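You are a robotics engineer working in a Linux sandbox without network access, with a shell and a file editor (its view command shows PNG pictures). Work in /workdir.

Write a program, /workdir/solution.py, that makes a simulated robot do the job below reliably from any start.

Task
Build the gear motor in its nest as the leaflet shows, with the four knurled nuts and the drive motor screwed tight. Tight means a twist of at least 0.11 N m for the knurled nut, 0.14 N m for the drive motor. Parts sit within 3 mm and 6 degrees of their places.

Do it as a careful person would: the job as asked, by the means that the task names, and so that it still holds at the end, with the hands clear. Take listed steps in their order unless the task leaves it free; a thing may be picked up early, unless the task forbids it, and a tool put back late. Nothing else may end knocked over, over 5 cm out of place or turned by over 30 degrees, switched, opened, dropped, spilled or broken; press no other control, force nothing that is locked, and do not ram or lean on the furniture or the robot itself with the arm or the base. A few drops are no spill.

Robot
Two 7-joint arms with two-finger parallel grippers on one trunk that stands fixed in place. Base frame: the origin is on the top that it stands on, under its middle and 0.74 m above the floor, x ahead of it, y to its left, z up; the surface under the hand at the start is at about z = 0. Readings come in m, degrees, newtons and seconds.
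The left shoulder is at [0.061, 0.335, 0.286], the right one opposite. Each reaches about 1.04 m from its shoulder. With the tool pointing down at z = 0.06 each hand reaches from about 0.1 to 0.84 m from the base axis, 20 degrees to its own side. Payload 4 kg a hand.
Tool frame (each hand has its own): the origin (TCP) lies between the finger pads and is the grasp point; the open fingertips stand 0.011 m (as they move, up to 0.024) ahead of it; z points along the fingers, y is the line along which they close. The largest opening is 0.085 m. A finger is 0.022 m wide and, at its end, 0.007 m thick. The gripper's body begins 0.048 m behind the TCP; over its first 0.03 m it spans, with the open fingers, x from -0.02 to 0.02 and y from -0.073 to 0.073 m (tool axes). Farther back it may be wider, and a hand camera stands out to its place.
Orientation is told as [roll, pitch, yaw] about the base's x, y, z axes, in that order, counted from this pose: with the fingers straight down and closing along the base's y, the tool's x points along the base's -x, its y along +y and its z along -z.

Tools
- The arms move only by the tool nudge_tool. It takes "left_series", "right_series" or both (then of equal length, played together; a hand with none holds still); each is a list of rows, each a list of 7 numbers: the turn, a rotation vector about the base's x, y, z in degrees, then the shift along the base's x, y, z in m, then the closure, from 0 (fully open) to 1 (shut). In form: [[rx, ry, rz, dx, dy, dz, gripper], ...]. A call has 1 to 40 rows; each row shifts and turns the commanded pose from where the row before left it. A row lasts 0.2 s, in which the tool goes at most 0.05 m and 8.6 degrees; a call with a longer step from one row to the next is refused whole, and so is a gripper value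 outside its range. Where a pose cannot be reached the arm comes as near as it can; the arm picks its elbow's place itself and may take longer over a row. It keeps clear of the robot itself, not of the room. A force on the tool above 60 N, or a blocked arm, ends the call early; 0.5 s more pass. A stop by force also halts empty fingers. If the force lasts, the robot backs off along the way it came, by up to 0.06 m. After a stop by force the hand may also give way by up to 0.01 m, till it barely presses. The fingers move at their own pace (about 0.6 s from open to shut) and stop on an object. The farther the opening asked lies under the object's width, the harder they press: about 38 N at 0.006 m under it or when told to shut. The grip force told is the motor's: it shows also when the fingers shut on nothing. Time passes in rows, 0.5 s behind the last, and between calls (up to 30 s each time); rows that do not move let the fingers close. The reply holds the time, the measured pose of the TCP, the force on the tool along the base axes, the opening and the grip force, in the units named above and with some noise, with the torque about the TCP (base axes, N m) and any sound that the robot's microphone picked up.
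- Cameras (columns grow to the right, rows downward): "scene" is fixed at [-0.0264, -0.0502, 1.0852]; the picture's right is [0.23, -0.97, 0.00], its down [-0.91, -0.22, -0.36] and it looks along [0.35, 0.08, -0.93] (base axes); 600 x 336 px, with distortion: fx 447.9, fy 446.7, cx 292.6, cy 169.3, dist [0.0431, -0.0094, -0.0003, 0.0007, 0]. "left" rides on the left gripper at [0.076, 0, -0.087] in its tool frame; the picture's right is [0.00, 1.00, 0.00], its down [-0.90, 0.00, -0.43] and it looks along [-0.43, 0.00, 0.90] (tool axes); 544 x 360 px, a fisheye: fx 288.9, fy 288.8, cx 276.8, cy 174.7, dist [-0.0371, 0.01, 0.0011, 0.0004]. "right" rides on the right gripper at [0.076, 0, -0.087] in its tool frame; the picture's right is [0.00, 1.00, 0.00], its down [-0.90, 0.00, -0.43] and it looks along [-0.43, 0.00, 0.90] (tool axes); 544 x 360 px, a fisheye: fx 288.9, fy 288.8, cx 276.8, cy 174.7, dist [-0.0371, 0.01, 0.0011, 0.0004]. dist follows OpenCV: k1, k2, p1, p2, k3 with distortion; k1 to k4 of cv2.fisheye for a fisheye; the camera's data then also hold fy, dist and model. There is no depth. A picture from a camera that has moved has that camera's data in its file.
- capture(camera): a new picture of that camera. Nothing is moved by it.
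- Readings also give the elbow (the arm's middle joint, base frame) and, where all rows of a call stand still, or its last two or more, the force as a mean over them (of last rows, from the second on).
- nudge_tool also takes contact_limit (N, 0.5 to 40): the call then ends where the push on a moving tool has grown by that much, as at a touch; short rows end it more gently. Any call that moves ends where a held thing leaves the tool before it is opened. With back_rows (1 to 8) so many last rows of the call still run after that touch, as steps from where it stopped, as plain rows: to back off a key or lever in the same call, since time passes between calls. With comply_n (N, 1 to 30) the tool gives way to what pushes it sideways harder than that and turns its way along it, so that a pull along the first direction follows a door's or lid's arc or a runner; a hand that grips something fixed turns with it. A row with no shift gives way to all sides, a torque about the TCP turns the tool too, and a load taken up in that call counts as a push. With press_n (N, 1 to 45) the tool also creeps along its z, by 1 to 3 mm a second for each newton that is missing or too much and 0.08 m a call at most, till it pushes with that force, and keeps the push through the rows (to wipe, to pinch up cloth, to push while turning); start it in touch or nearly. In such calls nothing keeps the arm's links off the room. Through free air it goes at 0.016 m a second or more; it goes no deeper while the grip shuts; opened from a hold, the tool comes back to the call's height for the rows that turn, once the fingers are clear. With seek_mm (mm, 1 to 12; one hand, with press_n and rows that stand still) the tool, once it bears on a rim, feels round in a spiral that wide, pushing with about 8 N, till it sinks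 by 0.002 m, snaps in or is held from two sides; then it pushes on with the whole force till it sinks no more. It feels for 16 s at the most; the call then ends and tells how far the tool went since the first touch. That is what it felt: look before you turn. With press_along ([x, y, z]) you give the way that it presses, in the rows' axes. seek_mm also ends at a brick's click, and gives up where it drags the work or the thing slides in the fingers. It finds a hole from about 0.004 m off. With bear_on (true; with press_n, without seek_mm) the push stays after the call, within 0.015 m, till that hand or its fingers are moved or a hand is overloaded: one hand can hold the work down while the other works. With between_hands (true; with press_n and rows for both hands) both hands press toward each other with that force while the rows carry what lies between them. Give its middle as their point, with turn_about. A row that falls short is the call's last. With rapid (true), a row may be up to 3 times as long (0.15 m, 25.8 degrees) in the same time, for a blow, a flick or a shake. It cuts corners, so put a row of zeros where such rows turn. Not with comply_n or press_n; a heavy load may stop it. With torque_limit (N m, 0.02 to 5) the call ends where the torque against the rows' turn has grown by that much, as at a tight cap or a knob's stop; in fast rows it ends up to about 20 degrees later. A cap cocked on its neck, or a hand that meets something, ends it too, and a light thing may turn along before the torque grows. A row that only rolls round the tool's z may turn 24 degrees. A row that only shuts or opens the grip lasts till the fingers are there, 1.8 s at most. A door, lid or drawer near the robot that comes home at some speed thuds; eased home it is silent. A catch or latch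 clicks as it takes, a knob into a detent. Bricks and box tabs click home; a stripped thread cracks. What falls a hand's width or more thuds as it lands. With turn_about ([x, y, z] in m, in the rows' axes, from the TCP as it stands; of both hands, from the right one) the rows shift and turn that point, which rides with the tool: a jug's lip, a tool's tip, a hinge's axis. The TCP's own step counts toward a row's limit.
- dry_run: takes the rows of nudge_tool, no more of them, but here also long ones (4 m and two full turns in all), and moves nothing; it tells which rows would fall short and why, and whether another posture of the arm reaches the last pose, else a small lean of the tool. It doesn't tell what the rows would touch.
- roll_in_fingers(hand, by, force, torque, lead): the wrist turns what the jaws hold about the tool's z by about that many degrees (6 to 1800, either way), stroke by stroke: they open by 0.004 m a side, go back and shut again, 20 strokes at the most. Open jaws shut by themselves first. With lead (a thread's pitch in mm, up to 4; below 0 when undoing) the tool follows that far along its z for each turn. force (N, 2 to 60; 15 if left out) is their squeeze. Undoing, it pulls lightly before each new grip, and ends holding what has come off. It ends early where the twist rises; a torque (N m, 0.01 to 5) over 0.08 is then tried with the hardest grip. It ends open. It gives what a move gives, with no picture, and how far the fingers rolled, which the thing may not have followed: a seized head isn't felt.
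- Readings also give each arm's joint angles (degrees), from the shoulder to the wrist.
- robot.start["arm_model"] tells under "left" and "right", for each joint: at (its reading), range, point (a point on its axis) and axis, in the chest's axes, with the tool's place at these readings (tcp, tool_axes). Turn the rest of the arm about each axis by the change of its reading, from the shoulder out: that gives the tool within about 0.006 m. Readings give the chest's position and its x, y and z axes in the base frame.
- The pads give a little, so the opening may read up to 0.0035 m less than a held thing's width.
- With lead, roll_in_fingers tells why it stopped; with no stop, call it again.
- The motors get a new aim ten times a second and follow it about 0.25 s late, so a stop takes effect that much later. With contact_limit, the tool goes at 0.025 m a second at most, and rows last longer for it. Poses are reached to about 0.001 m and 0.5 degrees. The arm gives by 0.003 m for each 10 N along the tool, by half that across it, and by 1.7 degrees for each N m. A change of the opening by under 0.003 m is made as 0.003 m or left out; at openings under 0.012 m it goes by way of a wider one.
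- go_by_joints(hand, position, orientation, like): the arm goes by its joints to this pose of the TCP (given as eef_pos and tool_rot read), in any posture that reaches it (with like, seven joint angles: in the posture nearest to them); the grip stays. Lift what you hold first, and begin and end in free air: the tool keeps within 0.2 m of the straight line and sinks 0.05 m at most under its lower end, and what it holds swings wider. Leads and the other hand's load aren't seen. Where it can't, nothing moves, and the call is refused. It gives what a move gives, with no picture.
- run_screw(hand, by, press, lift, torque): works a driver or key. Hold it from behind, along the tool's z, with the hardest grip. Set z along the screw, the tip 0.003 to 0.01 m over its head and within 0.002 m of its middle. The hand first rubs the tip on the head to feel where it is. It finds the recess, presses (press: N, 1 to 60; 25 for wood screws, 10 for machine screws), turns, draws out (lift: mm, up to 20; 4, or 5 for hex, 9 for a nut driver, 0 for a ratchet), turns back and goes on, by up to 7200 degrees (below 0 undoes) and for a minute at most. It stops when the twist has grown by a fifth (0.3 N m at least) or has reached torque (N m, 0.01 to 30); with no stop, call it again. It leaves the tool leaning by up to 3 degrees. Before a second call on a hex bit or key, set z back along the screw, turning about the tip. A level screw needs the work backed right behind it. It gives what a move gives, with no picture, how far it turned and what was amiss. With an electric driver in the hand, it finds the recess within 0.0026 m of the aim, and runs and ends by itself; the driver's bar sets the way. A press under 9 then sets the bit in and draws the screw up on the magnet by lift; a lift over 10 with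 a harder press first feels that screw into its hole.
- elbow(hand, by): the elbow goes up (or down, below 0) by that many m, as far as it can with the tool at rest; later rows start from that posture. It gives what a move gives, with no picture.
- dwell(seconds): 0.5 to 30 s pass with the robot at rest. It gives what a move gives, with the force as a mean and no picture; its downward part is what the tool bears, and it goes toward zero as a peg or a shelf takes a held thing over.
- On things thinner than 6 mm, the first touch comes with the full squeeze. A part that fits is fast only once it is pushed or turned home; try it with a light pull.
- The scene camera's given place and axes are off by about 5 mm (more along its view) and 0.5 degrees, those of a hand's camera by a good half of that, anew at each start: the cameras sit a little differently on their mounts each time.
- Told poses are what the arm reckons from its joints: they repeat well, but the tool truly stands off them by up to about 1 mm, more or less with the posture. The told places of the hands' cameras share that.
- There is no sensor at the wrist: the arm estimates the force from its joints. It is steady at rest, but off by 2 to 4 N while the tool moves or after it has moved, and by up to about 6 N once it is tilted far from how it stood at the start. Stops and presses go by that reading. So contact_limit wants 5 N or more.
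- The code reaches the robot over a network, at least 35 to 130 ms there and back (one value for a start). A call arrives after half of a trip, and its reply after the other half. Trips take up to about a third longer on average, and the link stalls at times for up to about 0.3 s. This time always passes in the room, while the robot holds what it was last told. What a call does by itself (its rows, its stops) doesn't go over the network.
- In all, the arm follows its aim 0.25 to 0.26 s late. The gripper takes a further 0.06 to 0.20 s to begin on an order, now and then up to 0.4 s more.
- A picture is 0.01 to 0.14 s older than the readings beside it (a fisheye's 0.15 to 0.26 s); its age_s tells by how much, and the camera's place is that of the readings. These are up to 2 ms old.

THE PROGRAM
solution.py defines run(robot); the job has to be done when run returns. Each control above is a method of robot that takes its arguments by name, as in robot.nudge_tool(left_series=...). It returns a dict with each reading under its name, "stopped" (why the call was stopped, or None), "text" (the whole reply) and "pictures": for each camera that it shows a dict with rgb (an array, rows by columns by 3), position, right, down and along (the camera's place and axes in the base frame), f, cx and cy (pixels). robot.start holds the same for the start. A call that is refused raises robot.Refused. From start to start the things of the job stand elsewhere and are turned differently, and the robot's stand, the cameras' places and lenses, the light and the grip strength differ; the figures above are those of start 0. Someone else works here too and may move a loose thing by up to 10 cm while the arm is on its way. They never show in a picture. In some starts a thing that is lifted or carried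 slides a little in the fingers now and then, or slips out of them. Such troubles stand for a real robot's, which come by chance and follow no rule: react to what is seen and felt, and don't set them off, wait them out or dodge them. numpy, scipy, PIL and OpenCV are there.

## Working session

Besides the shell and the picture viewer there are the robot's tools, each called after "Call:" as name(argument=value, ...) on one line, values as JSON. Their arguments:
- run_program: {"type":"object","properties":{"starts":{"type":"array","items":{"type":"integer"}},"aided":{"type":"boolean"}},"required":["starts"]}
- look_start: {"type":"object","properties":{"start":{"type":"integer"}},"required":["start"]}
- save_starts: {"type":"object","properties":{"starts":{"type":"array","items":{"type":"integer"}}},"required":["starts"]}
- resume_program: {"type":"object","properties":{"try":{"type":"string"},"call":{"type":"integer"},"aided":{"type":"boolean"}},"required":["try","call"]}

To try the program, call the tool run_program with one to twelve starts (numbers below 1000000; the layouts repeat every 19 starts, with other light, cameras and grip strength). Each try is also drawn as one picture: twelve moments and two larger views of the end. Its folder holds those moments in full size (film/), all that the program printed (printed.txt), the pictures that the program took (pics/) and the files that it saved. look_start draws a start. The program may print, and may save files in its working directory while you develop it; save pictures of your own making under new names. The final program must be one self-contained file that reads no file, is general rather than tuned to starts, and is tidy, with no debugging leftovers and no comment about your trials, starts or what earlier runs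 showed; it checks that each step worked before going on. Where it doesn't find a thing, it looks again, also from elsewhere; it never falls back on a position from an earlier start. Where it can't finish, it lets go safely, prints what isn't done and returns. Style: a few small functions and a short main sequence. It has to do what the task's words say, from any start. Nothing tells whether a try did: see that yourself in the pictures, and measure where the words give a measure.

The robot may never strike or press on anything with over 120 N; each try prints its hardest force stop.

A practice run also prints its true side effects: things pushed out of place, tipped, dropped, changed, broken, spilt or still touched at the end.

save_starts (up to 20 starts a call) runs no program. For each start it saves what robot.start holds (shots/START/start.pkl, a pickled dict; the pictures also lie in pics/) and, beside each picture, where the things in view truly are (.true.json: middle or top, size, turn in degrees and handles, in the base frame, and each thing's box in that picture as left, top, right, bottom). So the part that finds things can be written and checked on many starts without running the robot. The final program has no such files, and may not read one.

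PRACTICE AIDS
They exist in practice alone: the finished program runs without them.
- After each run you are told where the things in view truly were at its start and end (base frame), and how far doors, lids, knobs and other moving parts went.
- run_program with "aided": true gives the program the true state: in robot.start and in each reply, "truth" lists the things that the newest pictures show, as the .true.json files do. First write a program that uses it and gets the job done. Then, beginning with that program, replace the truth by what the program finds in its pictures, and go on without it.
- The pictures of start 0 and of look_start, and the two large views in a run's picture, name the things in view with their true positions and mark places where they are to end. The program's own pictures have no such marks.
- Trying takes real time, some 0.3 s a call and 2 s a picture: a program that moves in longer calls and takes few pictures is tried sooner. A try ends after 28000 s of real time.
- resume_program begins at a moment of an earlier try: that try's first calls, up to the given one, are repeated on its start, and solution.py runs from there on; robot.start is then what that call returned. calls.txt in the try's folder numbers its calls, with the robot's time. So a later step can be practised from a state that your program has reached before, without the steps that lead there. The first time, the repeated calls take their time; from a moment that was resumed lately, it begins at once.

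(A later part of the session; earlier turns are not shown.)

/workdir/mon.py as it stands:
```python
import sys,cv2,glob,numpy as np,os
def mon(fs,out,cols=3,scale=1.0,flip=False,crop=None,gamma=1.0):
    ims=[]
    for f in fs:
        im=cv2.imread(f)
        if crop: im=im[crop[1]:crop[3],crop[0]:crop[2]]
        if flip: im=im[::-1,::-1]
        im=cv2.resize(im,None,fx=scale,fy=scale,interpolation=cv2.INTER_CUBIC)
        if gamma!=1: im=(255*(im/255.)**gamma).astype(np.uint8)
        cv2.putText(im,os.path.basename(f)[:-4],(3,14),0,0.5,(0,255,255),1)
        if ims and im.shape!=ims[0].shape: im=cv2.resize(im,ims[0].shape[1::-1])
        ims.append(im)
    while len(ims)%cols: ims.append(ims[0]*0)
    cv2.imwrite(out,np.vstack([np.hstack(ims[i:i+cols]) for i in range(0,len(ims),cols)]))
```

View /workdir/v/a.png

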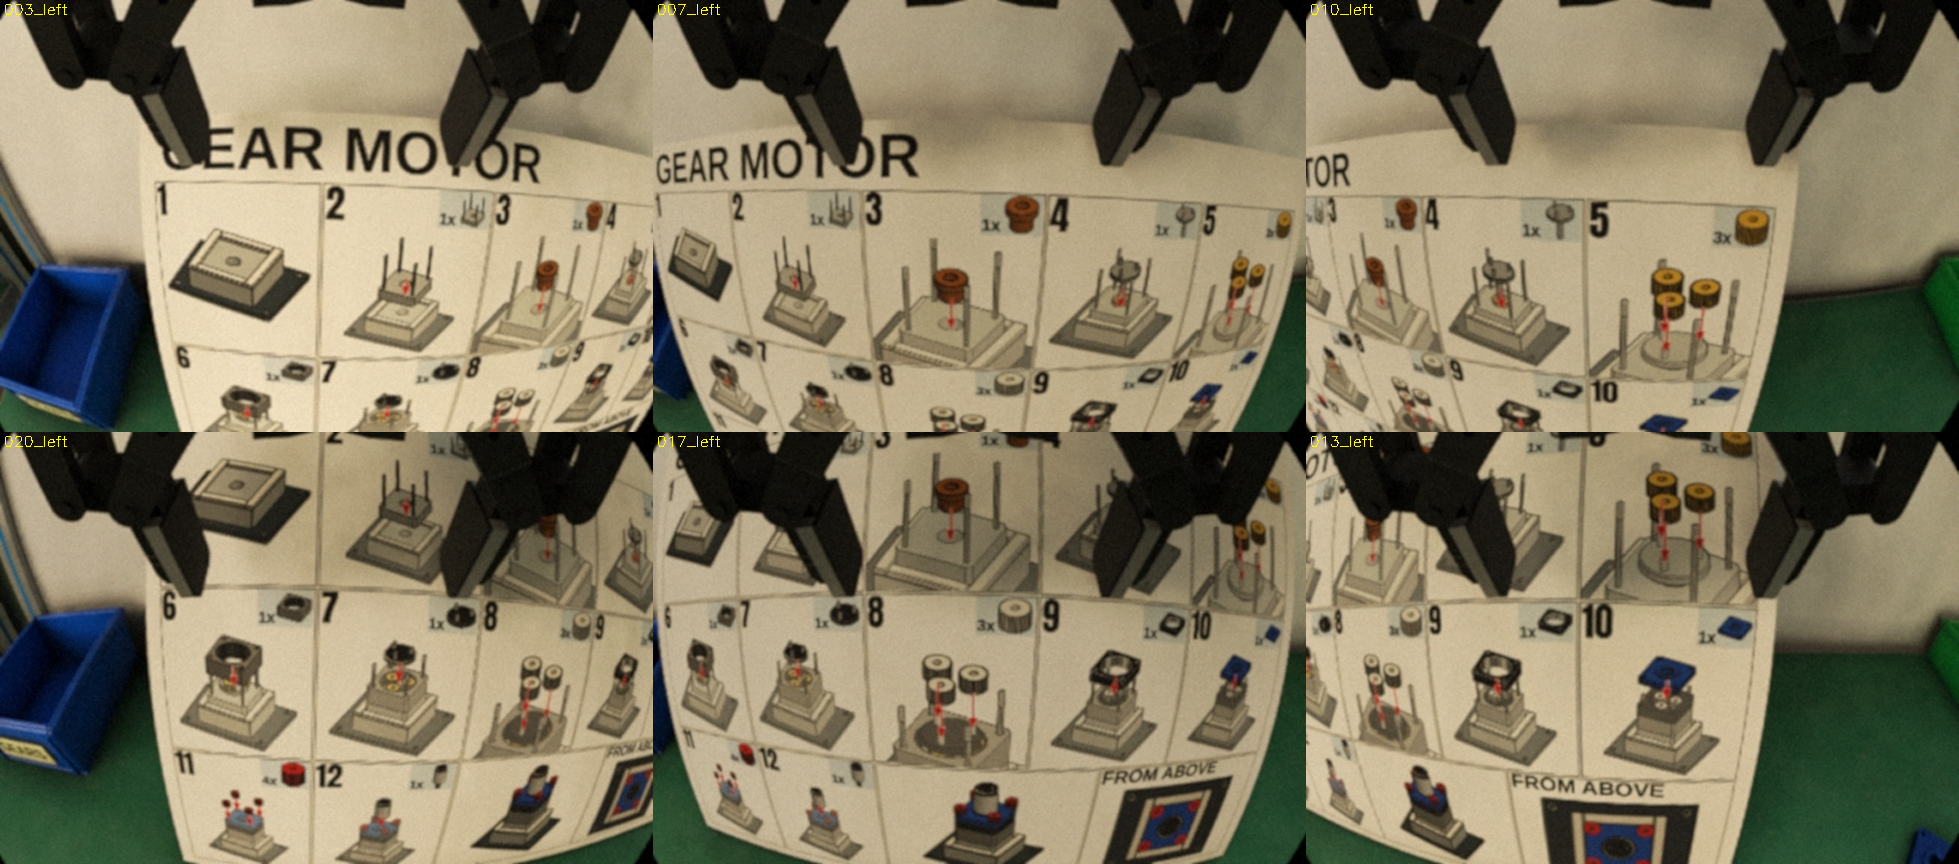

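View /workdir/v/b.png

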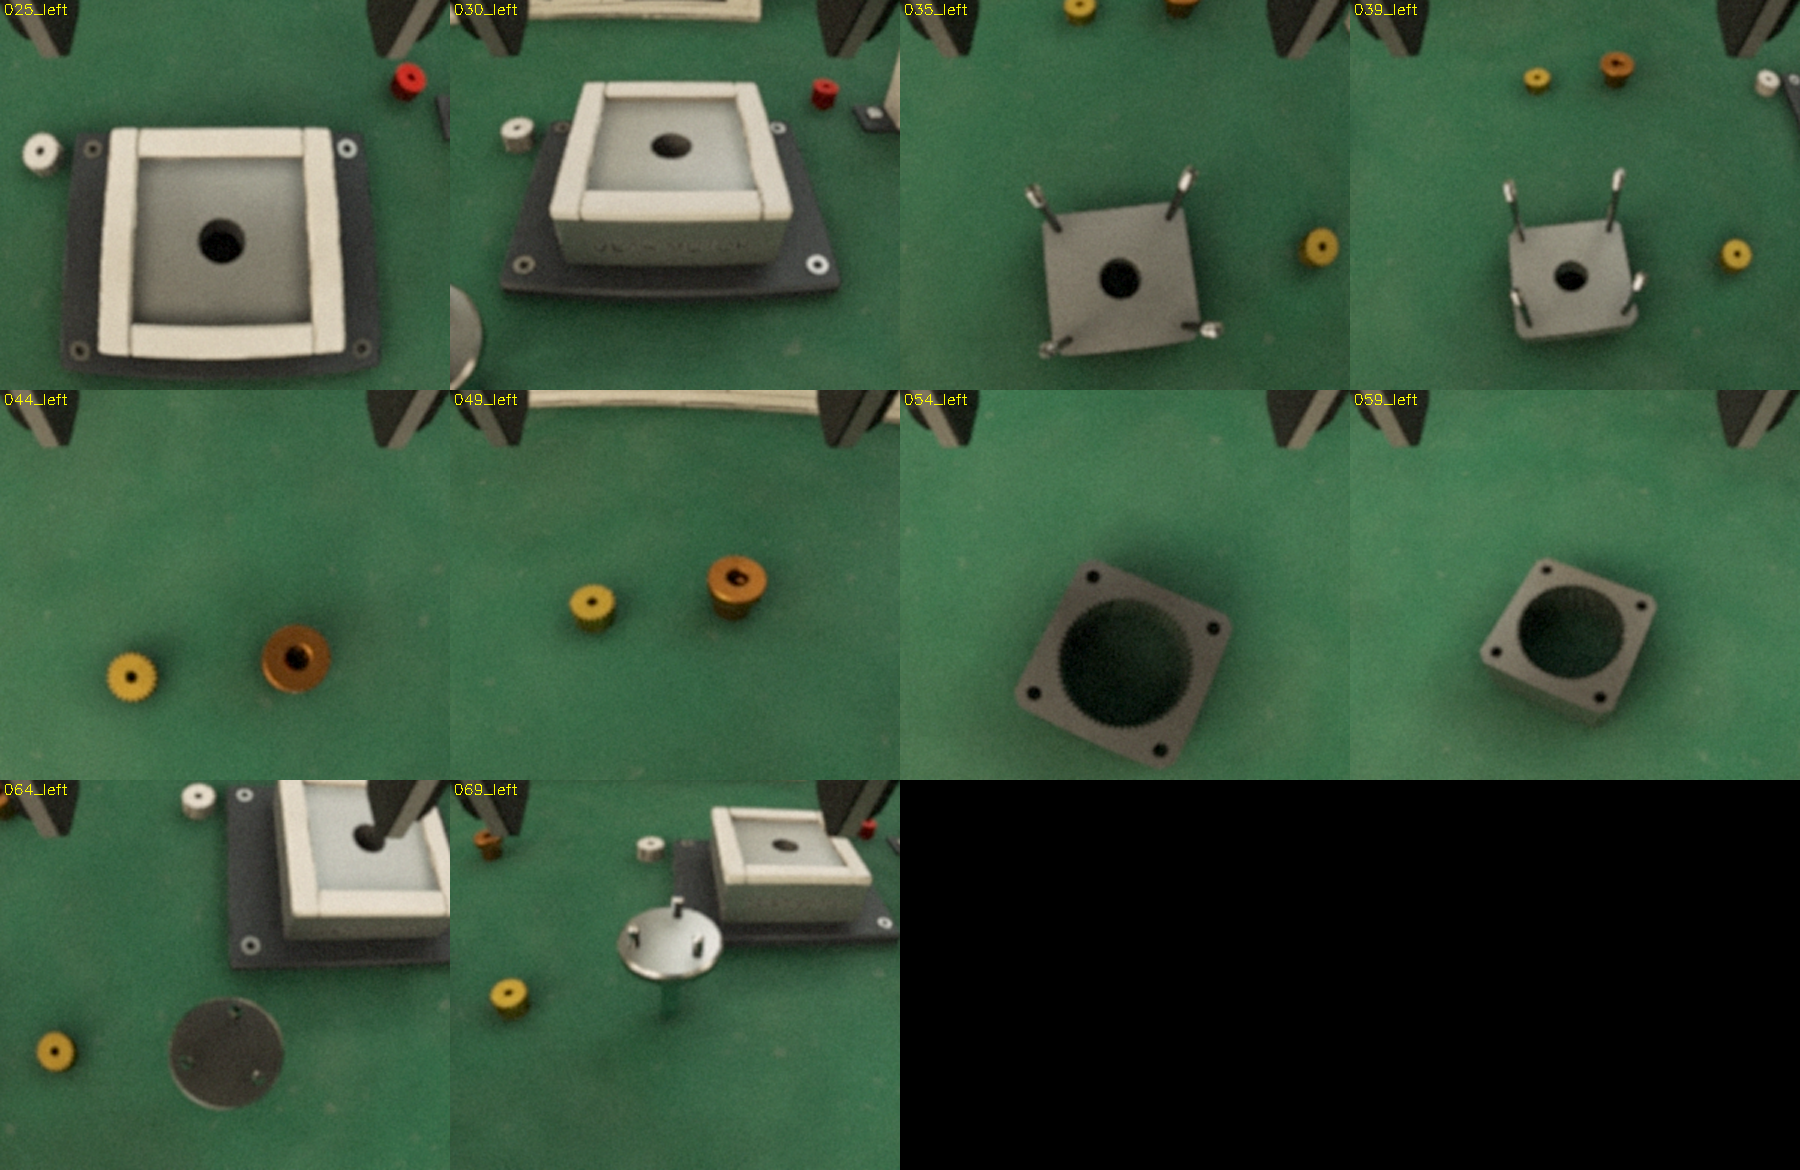

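View /workdir/v/c.png

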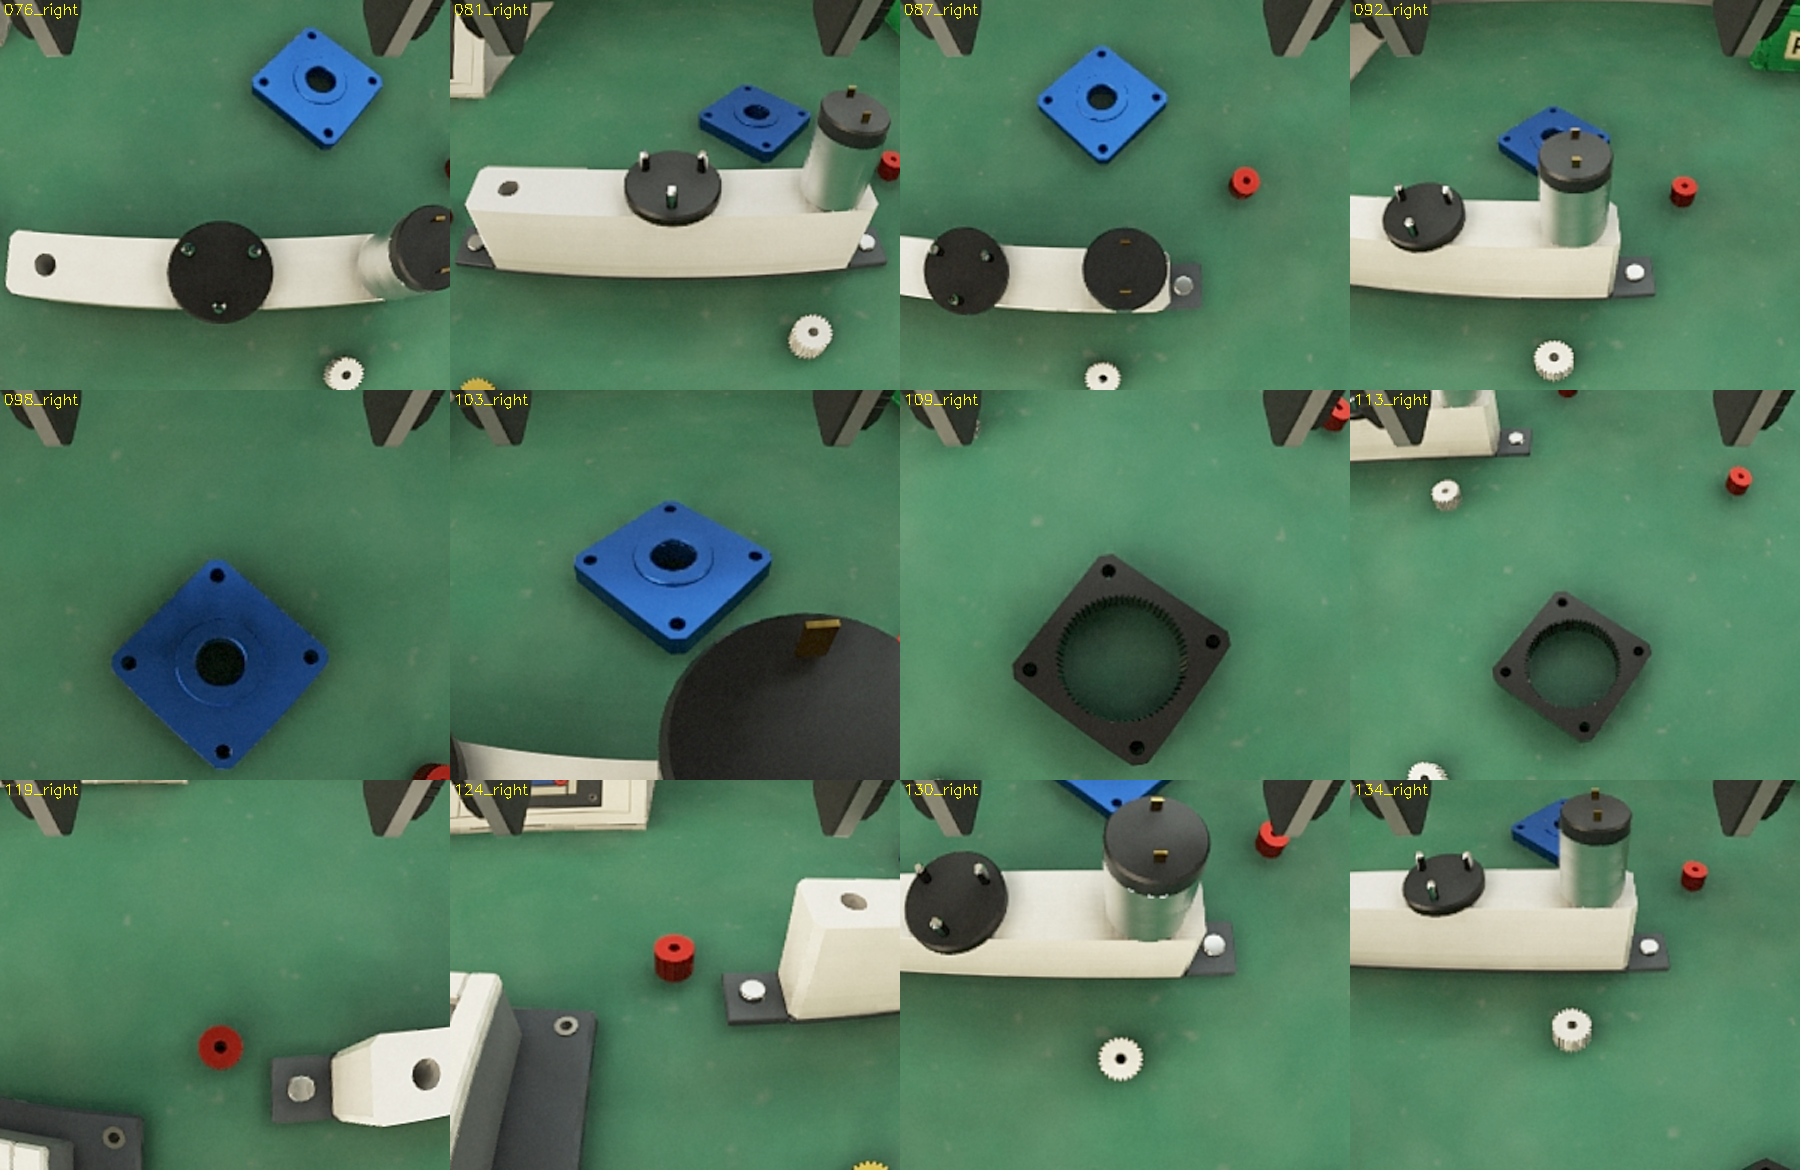

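```bash
cd /workdir; ls -l --time-style=full-iso runs/004_start0 runs/004_start0/pics | awk '{print $7,$9}' | sed -n '2,14p;66,72p'; python3 - <<'E'
import pickle,numpy as np,cv2
from scipy.spatial.transform import Rotation as Rot
R0=np.diag([-1.,1,-1])
ims=[]
for i in range(19):
    s=pickle.load(open(f'shots/{i}/start.pkl','rb'))
    for h in ('left','right'):
        p=s['pictures'][h]
        R=Rot.from_euler('xyz',s[h+'_tool_rot'],degrees=True).as_matrix()@R0
        if i<6: print(i,h,np.round(R.T@(p['position']-s[h+'_eef_pos'])*1000,1),np.round(R.T@p['along'],4),np.round(R.T@p['right'],4), np.round((np.array(s['arm_model'][h]['tcp'])+s['chest position']-s[h+'_eef_pos'])*1000,1))
        if i<8: ims.append(cv2.resize(p['rgb'][200:320,90:450,::-1],None,fx=1.25,fy=1.25))
cv2.imwrite('v/a.png',np.vstack([np.hstack(ims[i:i+4]) for i in range(0,16,4)]))
E
```

```text
 
00:00:00.000000000 calls.txt
12:32:23.771104440 film
00:00:00.000000000 film.png
12:32:16.217462271 pics
12:32:14.996593777 printed.txt
12:30:44.289928119 solution.py
 
 
 
00:00:00.000000000 000_left.json
00:00:00.000000000 000_left.png
00:00:00.000000000 000_right.json
00:00:00.000000000 119_right.json
00:00:00.000000000 119_right.png
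00:00:00.000000000 124_right.json
00:00:00.000000000 124_right.png
00:00:00.000000000 130_right.json
00:00:00.000000000 130_right.png
00:00:00.000000000 134_right.json
0 left [ 75.    0.  -86.2] [-4.301e-01  8.000e-04  9.027e-01] [ 1.e-03  1.e+00 -5.e-04] [-0.1  0.1  0.1]
0 right [ 75.9  -0.1 -86.4] [-4.310e-01  5.000e-04  9.023e-01] [0.0011 1.     0.    ] [0.2 0.2 0. ]
1 left [ 75.5  -0.4 -86.2] [-4.283e-01 -6.000e-04  9.037e-01] [-1.e-04  1.e+00  6.e-04] [-0.1  0.2 -0.1]
1 right [ 76.2  -0.1 -86.8] [-4.281e-01 -5.000e-04  9.037e-01] [5.e-04 1.e+00 9.e-04] [-0.2  0.1  0.4]
2 left [ 77.6  -0.2 -86.4] [-4.305e-01  5.000e-04  9.026e-01] [1.7e-03 1.0e+00 3.0e-04] [-0.1  0.   0.1]
2 right [ 76.3   0.5 -86.9] [-0.4297  0.0013  0.903 ] [ 9.e-04  1.e+00 -1.e-03] [0.1 0.1 0.2]
3 left [ 77.1   0.1 -86.6] [-4.301e-01  4.000e-04  9.028e-01] [-0.e+00  1.e+00 -4.e-04] [-0.1 -0.1  0.1]
3 right [ 76.5   0.3 -86.7] [-4.305e-01 -3.000e-04  9.027e-01] [-1.e-04  1.e+00  3.e-04] [-0.1  0.   0. ]
4 left [ 76.6  -0.9 -86.4] [-4.304e-01 -6.000e-04  9.027e-01] [3.e-04 1.e+00 9.e-04] [ 0.   0.1 -0.1]
4 right [ 76.7  -0.  -87. ] [-4.308e-01 -3.000e-04  9.025e-01] [-0.e+00  1.e+00  2.e-04] [0.  0.  0.2]
5 left [ 76.8  -0.9 -86.5] [-0.4312 -0.0012  0.9023] [-1.1e-03  1.0e+00  8.0e-04] [-0.2  0.1  0.3]
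5 right [ 76.6  -0.2 -86.5] [-4.318e-01 -3.000e-04  9.020e-01] [-7.e-04  1.e+00  1.e-04] [-0.1 -0.1  0. ]
```

View /workdir/v/a.png

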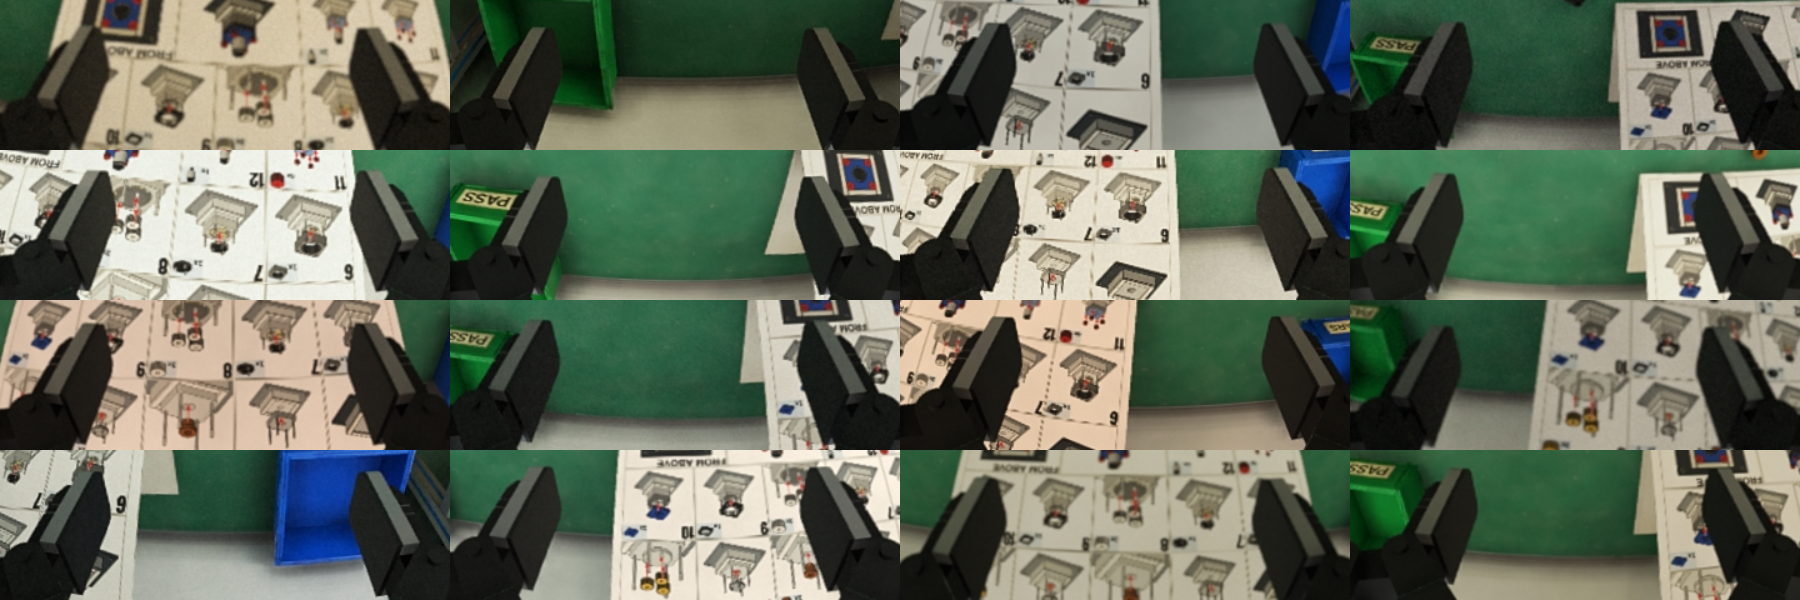

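View /workdir/runs/004_start0/film.png

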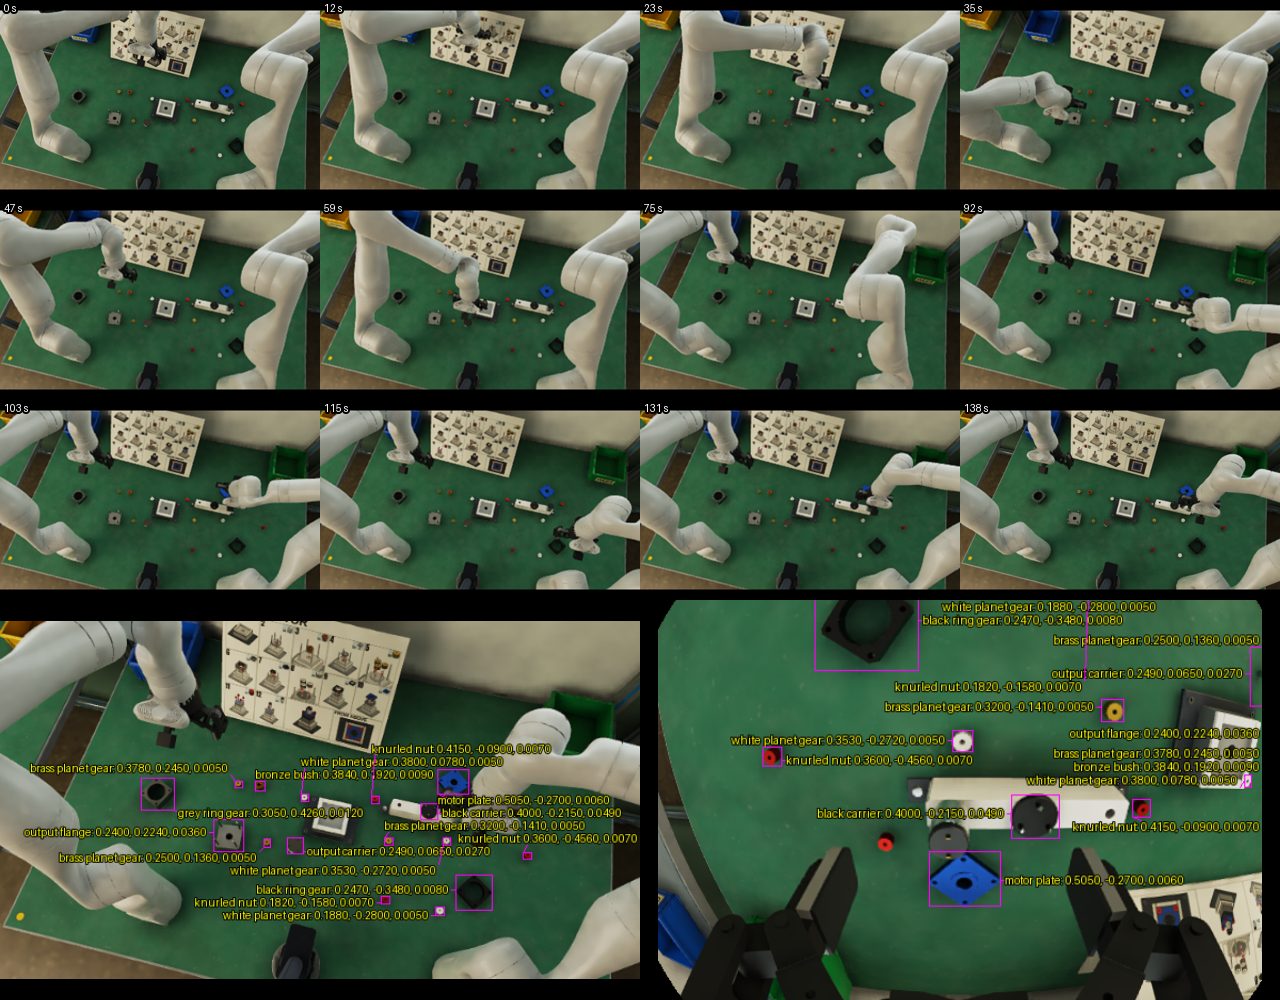

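```bash
cd /workdir; cat > lib0.py <<'E'
import numpy as np, pickle
from scipy.spatial.transform import Rotation as Rot
R0=np.diag([-1.,1,-1])
SH={'left':np.array([0.06,0.33]),'right':np.array([0.06,-0.33])}
def wrap(a): return (a+180)%360-180
def Rz(a): return Rot.from_euler('z',a,degrees=True).as_matrix()@R0
def az(h,p): d=np.array(p[:2])-SH[h]; return np.degrees(np.arctan2(d[1],d[0]))
class B:
    def __init__(s,robot): s.r=robot; s.st=robot.start; s.g={'left':0,'right':0}; s.log=[]
    def pose(s,h):
        return np.array(s.st[h+'_eef_pos']), Rot.from_euler('xyz',s.st[h+'_tool_rot'],degrees=True).as_matrix()@R0
    def rows(s,h,rows,**kw):
        s.st=s.r.nudge_tool(**{h+'_series':[list(map(float,x)) for x in rows]},**kw)
        if s.st['stopped']: print('STOP',s.st['stopped'])
        return s.st
    def move(s,h,p,R,g=None,**kw):
        if g is not None: s.g[h]=g
        p=np.array(p,float)
        p0,Ra=s.pose(h)
        rv=Rot.from_matrix(R@Ra.T).as_rotvec(degrees=True)
        n=int(max(np.linalg.norm(p-p0)/0.04,np.linalg.norm(rv)/8))+1
        s.rows(h,[[*(rv/n),*((p-p0)/n),s.g[h]]]*n,**kw)
        e=np.linalg.norm(s.pose(h)[0]-p)
        if e>0.003: print('short',e,p, s.st['text'][-500:-200])
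        return s.st
    def snap(s,h,tag=''):
        s.st=s.r.dwell(seconds=0.5)
        p=s.r.capture(camera=h)['pictures'][h]
        s.log.append(dict(tag=tag,h=h,pic=p,st={k:v for k,v in s.st.items() if k not in('pictures',)}))
        return p
    def save(s): pickle.dump(s.log,open('log.pkl','wb'))
    def look(s,h,target,dirn,dist,down,tag=''):
        al=np.array(dirn,float);al/=np.linalg.norm(al)
        dn=np.array(down,float);dn-=al*(dn@al);dn/=np.linalg.norm(dn)
        rt=np.cross(dn,al)
        C=np.stack([rt,dn,al],1)
        Ct=np.array([[0,1,0],[-0.902,0,-0.431],[-0.431,0,0.902]]).T
        R=Rot.from_matrix(C@Ct.T).as_matrix()
        p=np.array(target)-al*dist-R@np.array([0.076,0,-0.087])
        s.move(h,p,R)
        return s.snap(h,tag)
E
cat lib0.py > solution.py; cat >> solution.py <<'E'
def run(robot):
    b=B(robot)
    N=np.array([0.34,0.0,0.035])
    for h,o,sg in (('right','left',-1),('left','right',1)):
        b.move(o,[0.35,-sg*0.4,0.25],b.pose(o)[1])
        b.move(h,N+[0,0,0.2],Rz(0))
        for z,yaws in ((0.08,[0,45,90,135,180,225,270]),(0.04,[270,180,90,0]),(0.15,[0,90,180])):
            for y in yaws:
                b.move(h,N+[0,0,z],Rz(sg*y)); b.snap(h,f'n {z} {y}')
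                print(h,z,y,b.st[h+'_joint angles'],np.round((b.pose(h)[0]-N-[0,0,z])*1000,1),b.st[h+'_tool_rot'],b.st[h+'_ft_force'])
        b.move(h,N+[0,0,0.1],Rz(sg*90))
        for d in ([0.07,0,0.08],[-0.07,0,0.08],[0,0.07,0.08],[0,-0.07,0.08]):
            b.move(h,N+d,Rz(sg*90)); b.snap(h,'d')
        b.move(h,N+[0,0,0.2],Rz(0))
        for g in (0.35,0.8,1,0):
            b.rows(h,[[0]*6+[g]]); b.snap(h,f'g {g}'); print(g,b.st[h+'_width'],b.st[h+'_finger_force'])
    r=robot.dry_run(left_series=[[0,0,0,-0.2,0.3,-0.2,0]]); print(r)
    r=robot.dry_run(left_series=[[0,0,0,-0.33,0.07,-0.22,0]]); print(r)
    r=robot.dry_run(left_series=[[0,0,0,-0.0,0.07,-0.02,0]]); print(r)
    # gripper seen by the other camera
    P=np.array([0.36,0.1,0.3])
    for y,g in ((90,0),(90,0.8),(0,0.8),(45,0.8)):
        b.move('left',P,Rz(y),g); b.rows('left',[[0]*6+[g]])
        b.look('right',P+[0,0,0.03],[0,0.95,-0.2],0.27,[0,0.2,0.95],'grip')
    b.save()
E
```

```text
(no output)
```

Call:
run_program(starts=[0])

```text
start 0: the program ran to its end; ended at 184 s after 163 calls; force stops 0; side effects: none; picture: runs/005_start0/film.png
truly, at the start (base frame, m): output flange middle [0.24, 0.224, 0.036], turned -173.0 degrees; bronze bush middle [0.384, 0.192, 0.009], turned 31.0 degrees; output carrier middle [0.249, 0.065, 0.027], turned -43.0 degrees; black carrier middle [0.4, -0.215, 0.049], turned -92.0 degrees; brass planet gear middle [0.378, 0.245, 0.005], turned 144.0 degrees; brass planet gear middle [0.32, -0.141, 0.005], turned 169.0 degrees; brass planet gear middle [0.25, 0.136, 0.005], turned -12.0 degrees; white planet gear middle [0.38, 0.078, 0.005], turned -46.0 degrees; white planet gear middle [0.353, -0.272, 0.005], turned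 84.0 degrees; white planet gear middle [0.188, -0.28, 0.005], turned -100.0 degrees; grey ring gear middle [0.305, 0.426, 0.012], turned -25.0 degrees; black ring gear middle [0.247, -0.348, 0.008], turned -36.0 degrees; motor plate middle [0.505, -0.27, 0.006], turned -43.0 degrees; knurled nut middle [0.36, -0.456, 0.007], turned -91.0 degrees; knurled nut middle [0.415, -0.09, 0.007], turned -4.0 degrees; knurled nut middle [0.182, -0.158, 0.007], turned -150.0 degrees
truly, at the end (base frame, m): output flange middle [0.24, 0.224, 0.036], turned -173.0 degrees; bronze bush middle [0.384, 0.192, 0.009], turned 31.0 degrees; output carrier middle [0.249, 0.065, 0.027], turned -43.0 degrees; black carrier middle [0.4, -0.215, 0.049], turned -92.0 degrees; brass planet gear middle [0.378, 0.245, 0.005], turned 144.0 degrees; brass planet gear middle [0.32, -0.141, 0.005], turned 169.0 degrees; brass planet gear middle [0.25, 0.136, 0.005], turned -12.0 degrees; white planet gear middle [0.38, 0.078, 0.005], turned -46.0 degrees; white planet gear middle [0.353, -0.272, 0.005], turned 84.0 degrees; white planet gear middle [0.188, -0.28, 0.005], turned -100.0 degrees; grey ring gear middle [0.305, 0.426, 0.012], turned -25.0 degrees; black ring gear middle [0.247, -0.348, 0.008], turned -36.0 degrees; motor plate middle [0.505, -0.27, 0.006], turned -43.0 degrees; knurled nut middle [0.36, -0.456, 0.007], turned -91.0 degrees; knurled nut middle [0.415, -0.09, 0.007], turned -4.0 degrees; knurled nut middle [0.182, -0.158, 0.007], turned -150.0 degrees
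4.3, 36.1, -37.8, 104.5, 28.7, 48.9, 59.3] [0.1 0.  0.6] [-0.3, 0.0, 44.7] [0.9, 0.4, -0.7]
left 0.08 90 [31.9, 33.4, -25.6, 104.4, 18.7, 46.5, 23.2] [-0.6 -0.8 -0.9] [0.3, 0.1, 90.0] [0.1, 1.0, -0.8]
left 0.08 135 [40.1, 31.2, -13.3, 105.0, 9.5, 44.8, -13.0] [0.  0.4 0.3] [0.2, 0.1, 134.8] [-0.9, 0.4, -2.9]
left 0.08 180 [49.1, 30.5, -0.7, 105.0, 0.6, 44.6, -50.3] [ 0.  -0.3  0. ] [-0.1, 0.0, -179.8] [-0.6, 0.6, -0.8]
left 0.08 225 [57.7, 30.5, 11.6, 105.3, -8.2, 45.3, -86.8] [-0.4 -0.5  0.7] [-0.2, 0.0, -135.1] [0.7, -0.5, -0.1]
left 0.08 270 [65.9, 31.5, 23.9, 105.9, -17.2, 46.1, -123.3] [ 0.5  0.2 -0.5] [-0.1, -0.1, -89.8] [-0.6, -0.8, -0.7]
left 0.04 270 [64.4, 35.5, 21.8, 108.1, -19.9, 40.0, -121.1] [0.1 0.2 0.4] [0.0, -0.2, -89.8] [0.0, -0.8, -0.3]
left 0.04 180 [47.6, 34.6, -2.9, 107.3, 2.8, 37.9, -51.7] [ 0.2 -0.1  0.4] [0.1, 0.2, 179.6] [-2.0, 0.5, -1.2]
left 0.04 90 [31.1, 38.1, -27.2, 106.7, 25.4, 41.2, 17.0] [ 0.2 -0.2 -0.1] [-0.1, 0.1, 90.2] [-1.0, -0.8, -0.3]
left 0.04 0 [17.7, 46.6, -51.0, 105.8, 46.6, 51.5, 88.5] [ 0.2 -0.3  0.6] [0.3, -0.2, -0.1] [-1.0, -0.5, 0.1]
left 0.15 0 [12.1, 37.7, -60.0, 98.4, 35.5, 65.3, 97.4] [-0.5  0.1 -0.6] [0.0, 0.1, -0.1] [0.4, 0.0, -1.6]
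left 0.15 90 [24.5, 29.0, -36.9, 98.9, 20.0, 58.8, 21.4] [-0.5 -0.   0.5] [-0.1, -0.1, 90.1] [0.3, 0.2, 0.9]
left 0.15 180 [39.8, 25.0, -13.6, 99.4, 6.7, 56.4, -55.8] [-0.1  0.2  0.1] [0.1, -0.1, 180.0] [-1.7, 0.0, -0.7]
0.35 0.0552 0.1
0.8 0.0172 0.0
1 0.0 28.5
0 0.0853 0.1
{'stopped': None, 'text': 'left hand would fall short: row 1 (row 1: joint 4 at its end (1 is at the shoulder); short by 0.139 m and 0.0 degrees; no clear posture reaches the last pose from here; it does with the tool turned by [21.0, 21.0, 0.0] degrees about the base axes)', 'left hand would fall short': 'row 1 (row 1: joint 4 at its end (1 is at the shoulder); short by 0.139 m and 0.0 degrees; no clear posture reaches the last pose from here; it does with the tool turned by [21.0, 21.0, 0.0] degrees about the base axes)', 'pictures': {}}
{'stopped': None, 'text': "left hand would fall short: row 1 (row 1: the arm would meet the robot's body; short by 0.067 m and 0.0 degrees; no clear posture reaches the last pose from here)", 'left hand would fall short': "row 1 (row 1: the arm would meet the robot's body; short by 0.067 m and 0.0 degrees; no clear posture reaches the last pose from here)", 'pictures': {}}
{'stopped': None, 'text': 'every row is in reach', 'every row is in reach': '', 'pictures': {}}
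```

```bash
cd /workdir; ls runs/005_start0; head -20 runs/005_start0/printed.txt; python3 -c "
from mon import *
fs=sorted(glob.glob('runs/005_start0/pics/*.png'))[3:]
mon(fs[-4:],'v/a.png',2,2.2,False,(100,30,450,330),0.55)
mon(fs[0:22:2][:9],'v/b.png',3,1,False,None,0.8)
"; python3 - <<'E'
import pickle,numpy as np
from lib0 import *
L=pickle.load(open('runs/005_start0/log.pkl','rb'))
for e in L[::3]:
    h=e['h'];s=e['st'];p=e['pic']
    R=Rot.from_euler('xyz',s[h+'_tool_rot'],degrees=True).as_matrix()@R0
    print(h,e['tag'],np.round(R.T@(p['position']-s[h+'_eef_pos'])*1000,1),np.round(R.T@p['along'],4),np.round(R.T@p['right'],4))
E
```

```text
calls.txt
film
film.png
log.pkl
pics
printed.txt
solution.py
right 0.08 0 [96.2, 65.6, 93.0, 106.9, -65.8, 85.7, -169.6] [-1.   1.1 -0.1] [0.0, -0.1, 0.0] [-0.4, 0.2, 0.1]
right 0.08 45 [90.4, 89.0, 118.7, 107.3, -80.0, 117.1, -175.2] [-1.1 -1.3  0.1] [0.3, 0.1, -14.7] [0.3, 0.1, 1.1]
right 0.08 90 [90.3, 89.0, 118.7, 107.5, -79.9, 117.1, -175.0] [-0.9 -2.4  0. ] [0.3, 0.1, -14.7] [0.0, 0.4, 1.1]
short 0.003374907406137248 [0.34  0.    0.115] ist_torque: [-0.31, -0.03, -0.12]
right_width: 0.0853
right_finger_force: 0.1
right_joint angles: [90.2, 89.0, 118.7, 107.6, -79.9, 117.0, -175.3]
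right_elbow: [0.073, 0.091, 0.288]
right hand out of reach, approached as far as the arm can: row 1 (row 1: joint 6, 7 at its end (1 is at the shoulder);
right 0.08 135 [90.3, 89.0, 118.7, 107.5, -79.9, 117.0, -175.4] [-0.9 -2.8  0. ] [0.3, 0.1, -15.2] [0.0, 0.7, 0.8]
short 0.003848376280978778 [0.34  0.    0.115] rist_torque: [-0.31, 0.06, -0.03]
right_width: 0.0853
right_finger_force: 0.2
right_joint angles: [90.2, 88.9, 118.7, 107.7, -79.8, 117.0, -175.7]
right_elbow: [0.073, 0.091, 0.288]
right hand out of reach, approached as far as the arm can: row 1 (row 1: joint 6, 7 at its end (1 is at the shoulder);
right 0.08 180 [90.2, 88.9, 118.7, 107.7, -79.8, 117.0, -175.7] [-0.7 -3.8  0. ] [0.3, 0.1, -15.7] [0.0, 1.1, 0.4]
right 0.08 225 [95.9, 65.3, 92.5, 106.6, -65.3, 85.6, -34.6] [-0.7 -0.2 -0.2] [0.4, -0.1, 135.1] [0.2, 0.6, 0.5]
right 0.08 270 [95.8, 70.3, 98.0, 106.9, -68.7, 91.5, -77.1] [-0.4 -0.2  0.3] [0.0, 0.2, 90.2] [-1.8, 0.1, 0.3]
right 0.04 270 [95.3, 73.4, 94.0, 109.0, -72.9, 88.2, -76.3] [ 0.3 -0.2 -0.1] [-0.1, 0.1, 89.7] [-1.0, 1.0, 0.6]
right n 0.08 0 [ 75.9  -0.3 -86.8] [-4.302e-01  4.000e-04  9.028e-01] [ 8.e-04  1.e+00 -1.e-04]
right n 0.08 135 [ 75.9   0.1 -86.6] [-0.4303  0.0011  0.9028] [ 8.e-04  1.e+00 -9.e-04]
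right n 0.08 270 [ 76.8  -0.2 -86.4] [-4.313e-01 -8.000e-04  9.023e-01] [3.0e-04 1.0e+00 1.1e-03]
right n 0.04 90 [ 76.3   0.4 -86.9] [-0.4301  0.0015  0.9028] [ 1.7e-03  1.0e+00 -9.0e-04]
right n 0.15 90 [ 76.    0.2 -86.8] [-0.4299  0.0012  0.9029] [ 1.1e-03  1.0e+00 -9.0e-04]
right d [ 76.4   0.4 -86.7] [-0.4306  0.0014  0.9026] [ 1.3e-03  1.0e+00 -9.0e-04]
right g 0.35 [ 75.7  -0.2 -86.6] [-0.4304  0.0012  0.9027] [ 1.9e-03  1.0e+00 -5.0e-04]
right g 0 [ 75.7  -0.3 -86.5] [-0.4304  0.0013  0.9027] [ 1.9e-03  1.0e+00 -5.0e-04]
left n 0.08 90 [ 76.   -1.3 -86.3] [-4.302e-01  2.000e-04  9.028e-01] [6.e-04 1.e+00 1.e-04]
left n 0.08 225 [ 77.3   0.6 -86.4] [-4.296e-01  9.000e-04  9.030e-01] [ 1.7e-03  1.0e+00 -2.0e-04]
left n 0.04 180 [ 77.6  -0.3 -86.7] [-4.304e-01 -7.000e-04  9.027e-01] [5.e-04 1.e+00 9.e-04]
left n 0.15 0 [ 75.1   0.3 -86.3] [-4.302e-01  9.000e-04  9.028e-01] [ 1.e-03  1.e+00 -6.e-04]
left d [ 76.2  -1.4 -86.4] [-4.304e-01  9.000e-04  9.027e-01] [ 2.e-03  1.e+00 -1.e-04]
left d [ 75.7  -1.5 -86.4] [-4.302e-01  7.000e-04  9.029e-01] [ 1.1e-03  1.0e+00 -3.0e-04]
left g 1 [ 74.9   0.7 -86.4] [-4.305e-01  5.000e-04  9.027e-01] [ 1.1e-03  1.0e+00 -1.0e-04]
right grip [ 76.3  -0.1 -86.8] [-4.299e-01  5.000e-04  9.029e-01] [ 7.e-04  1.e+00 -3.e-04]
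```

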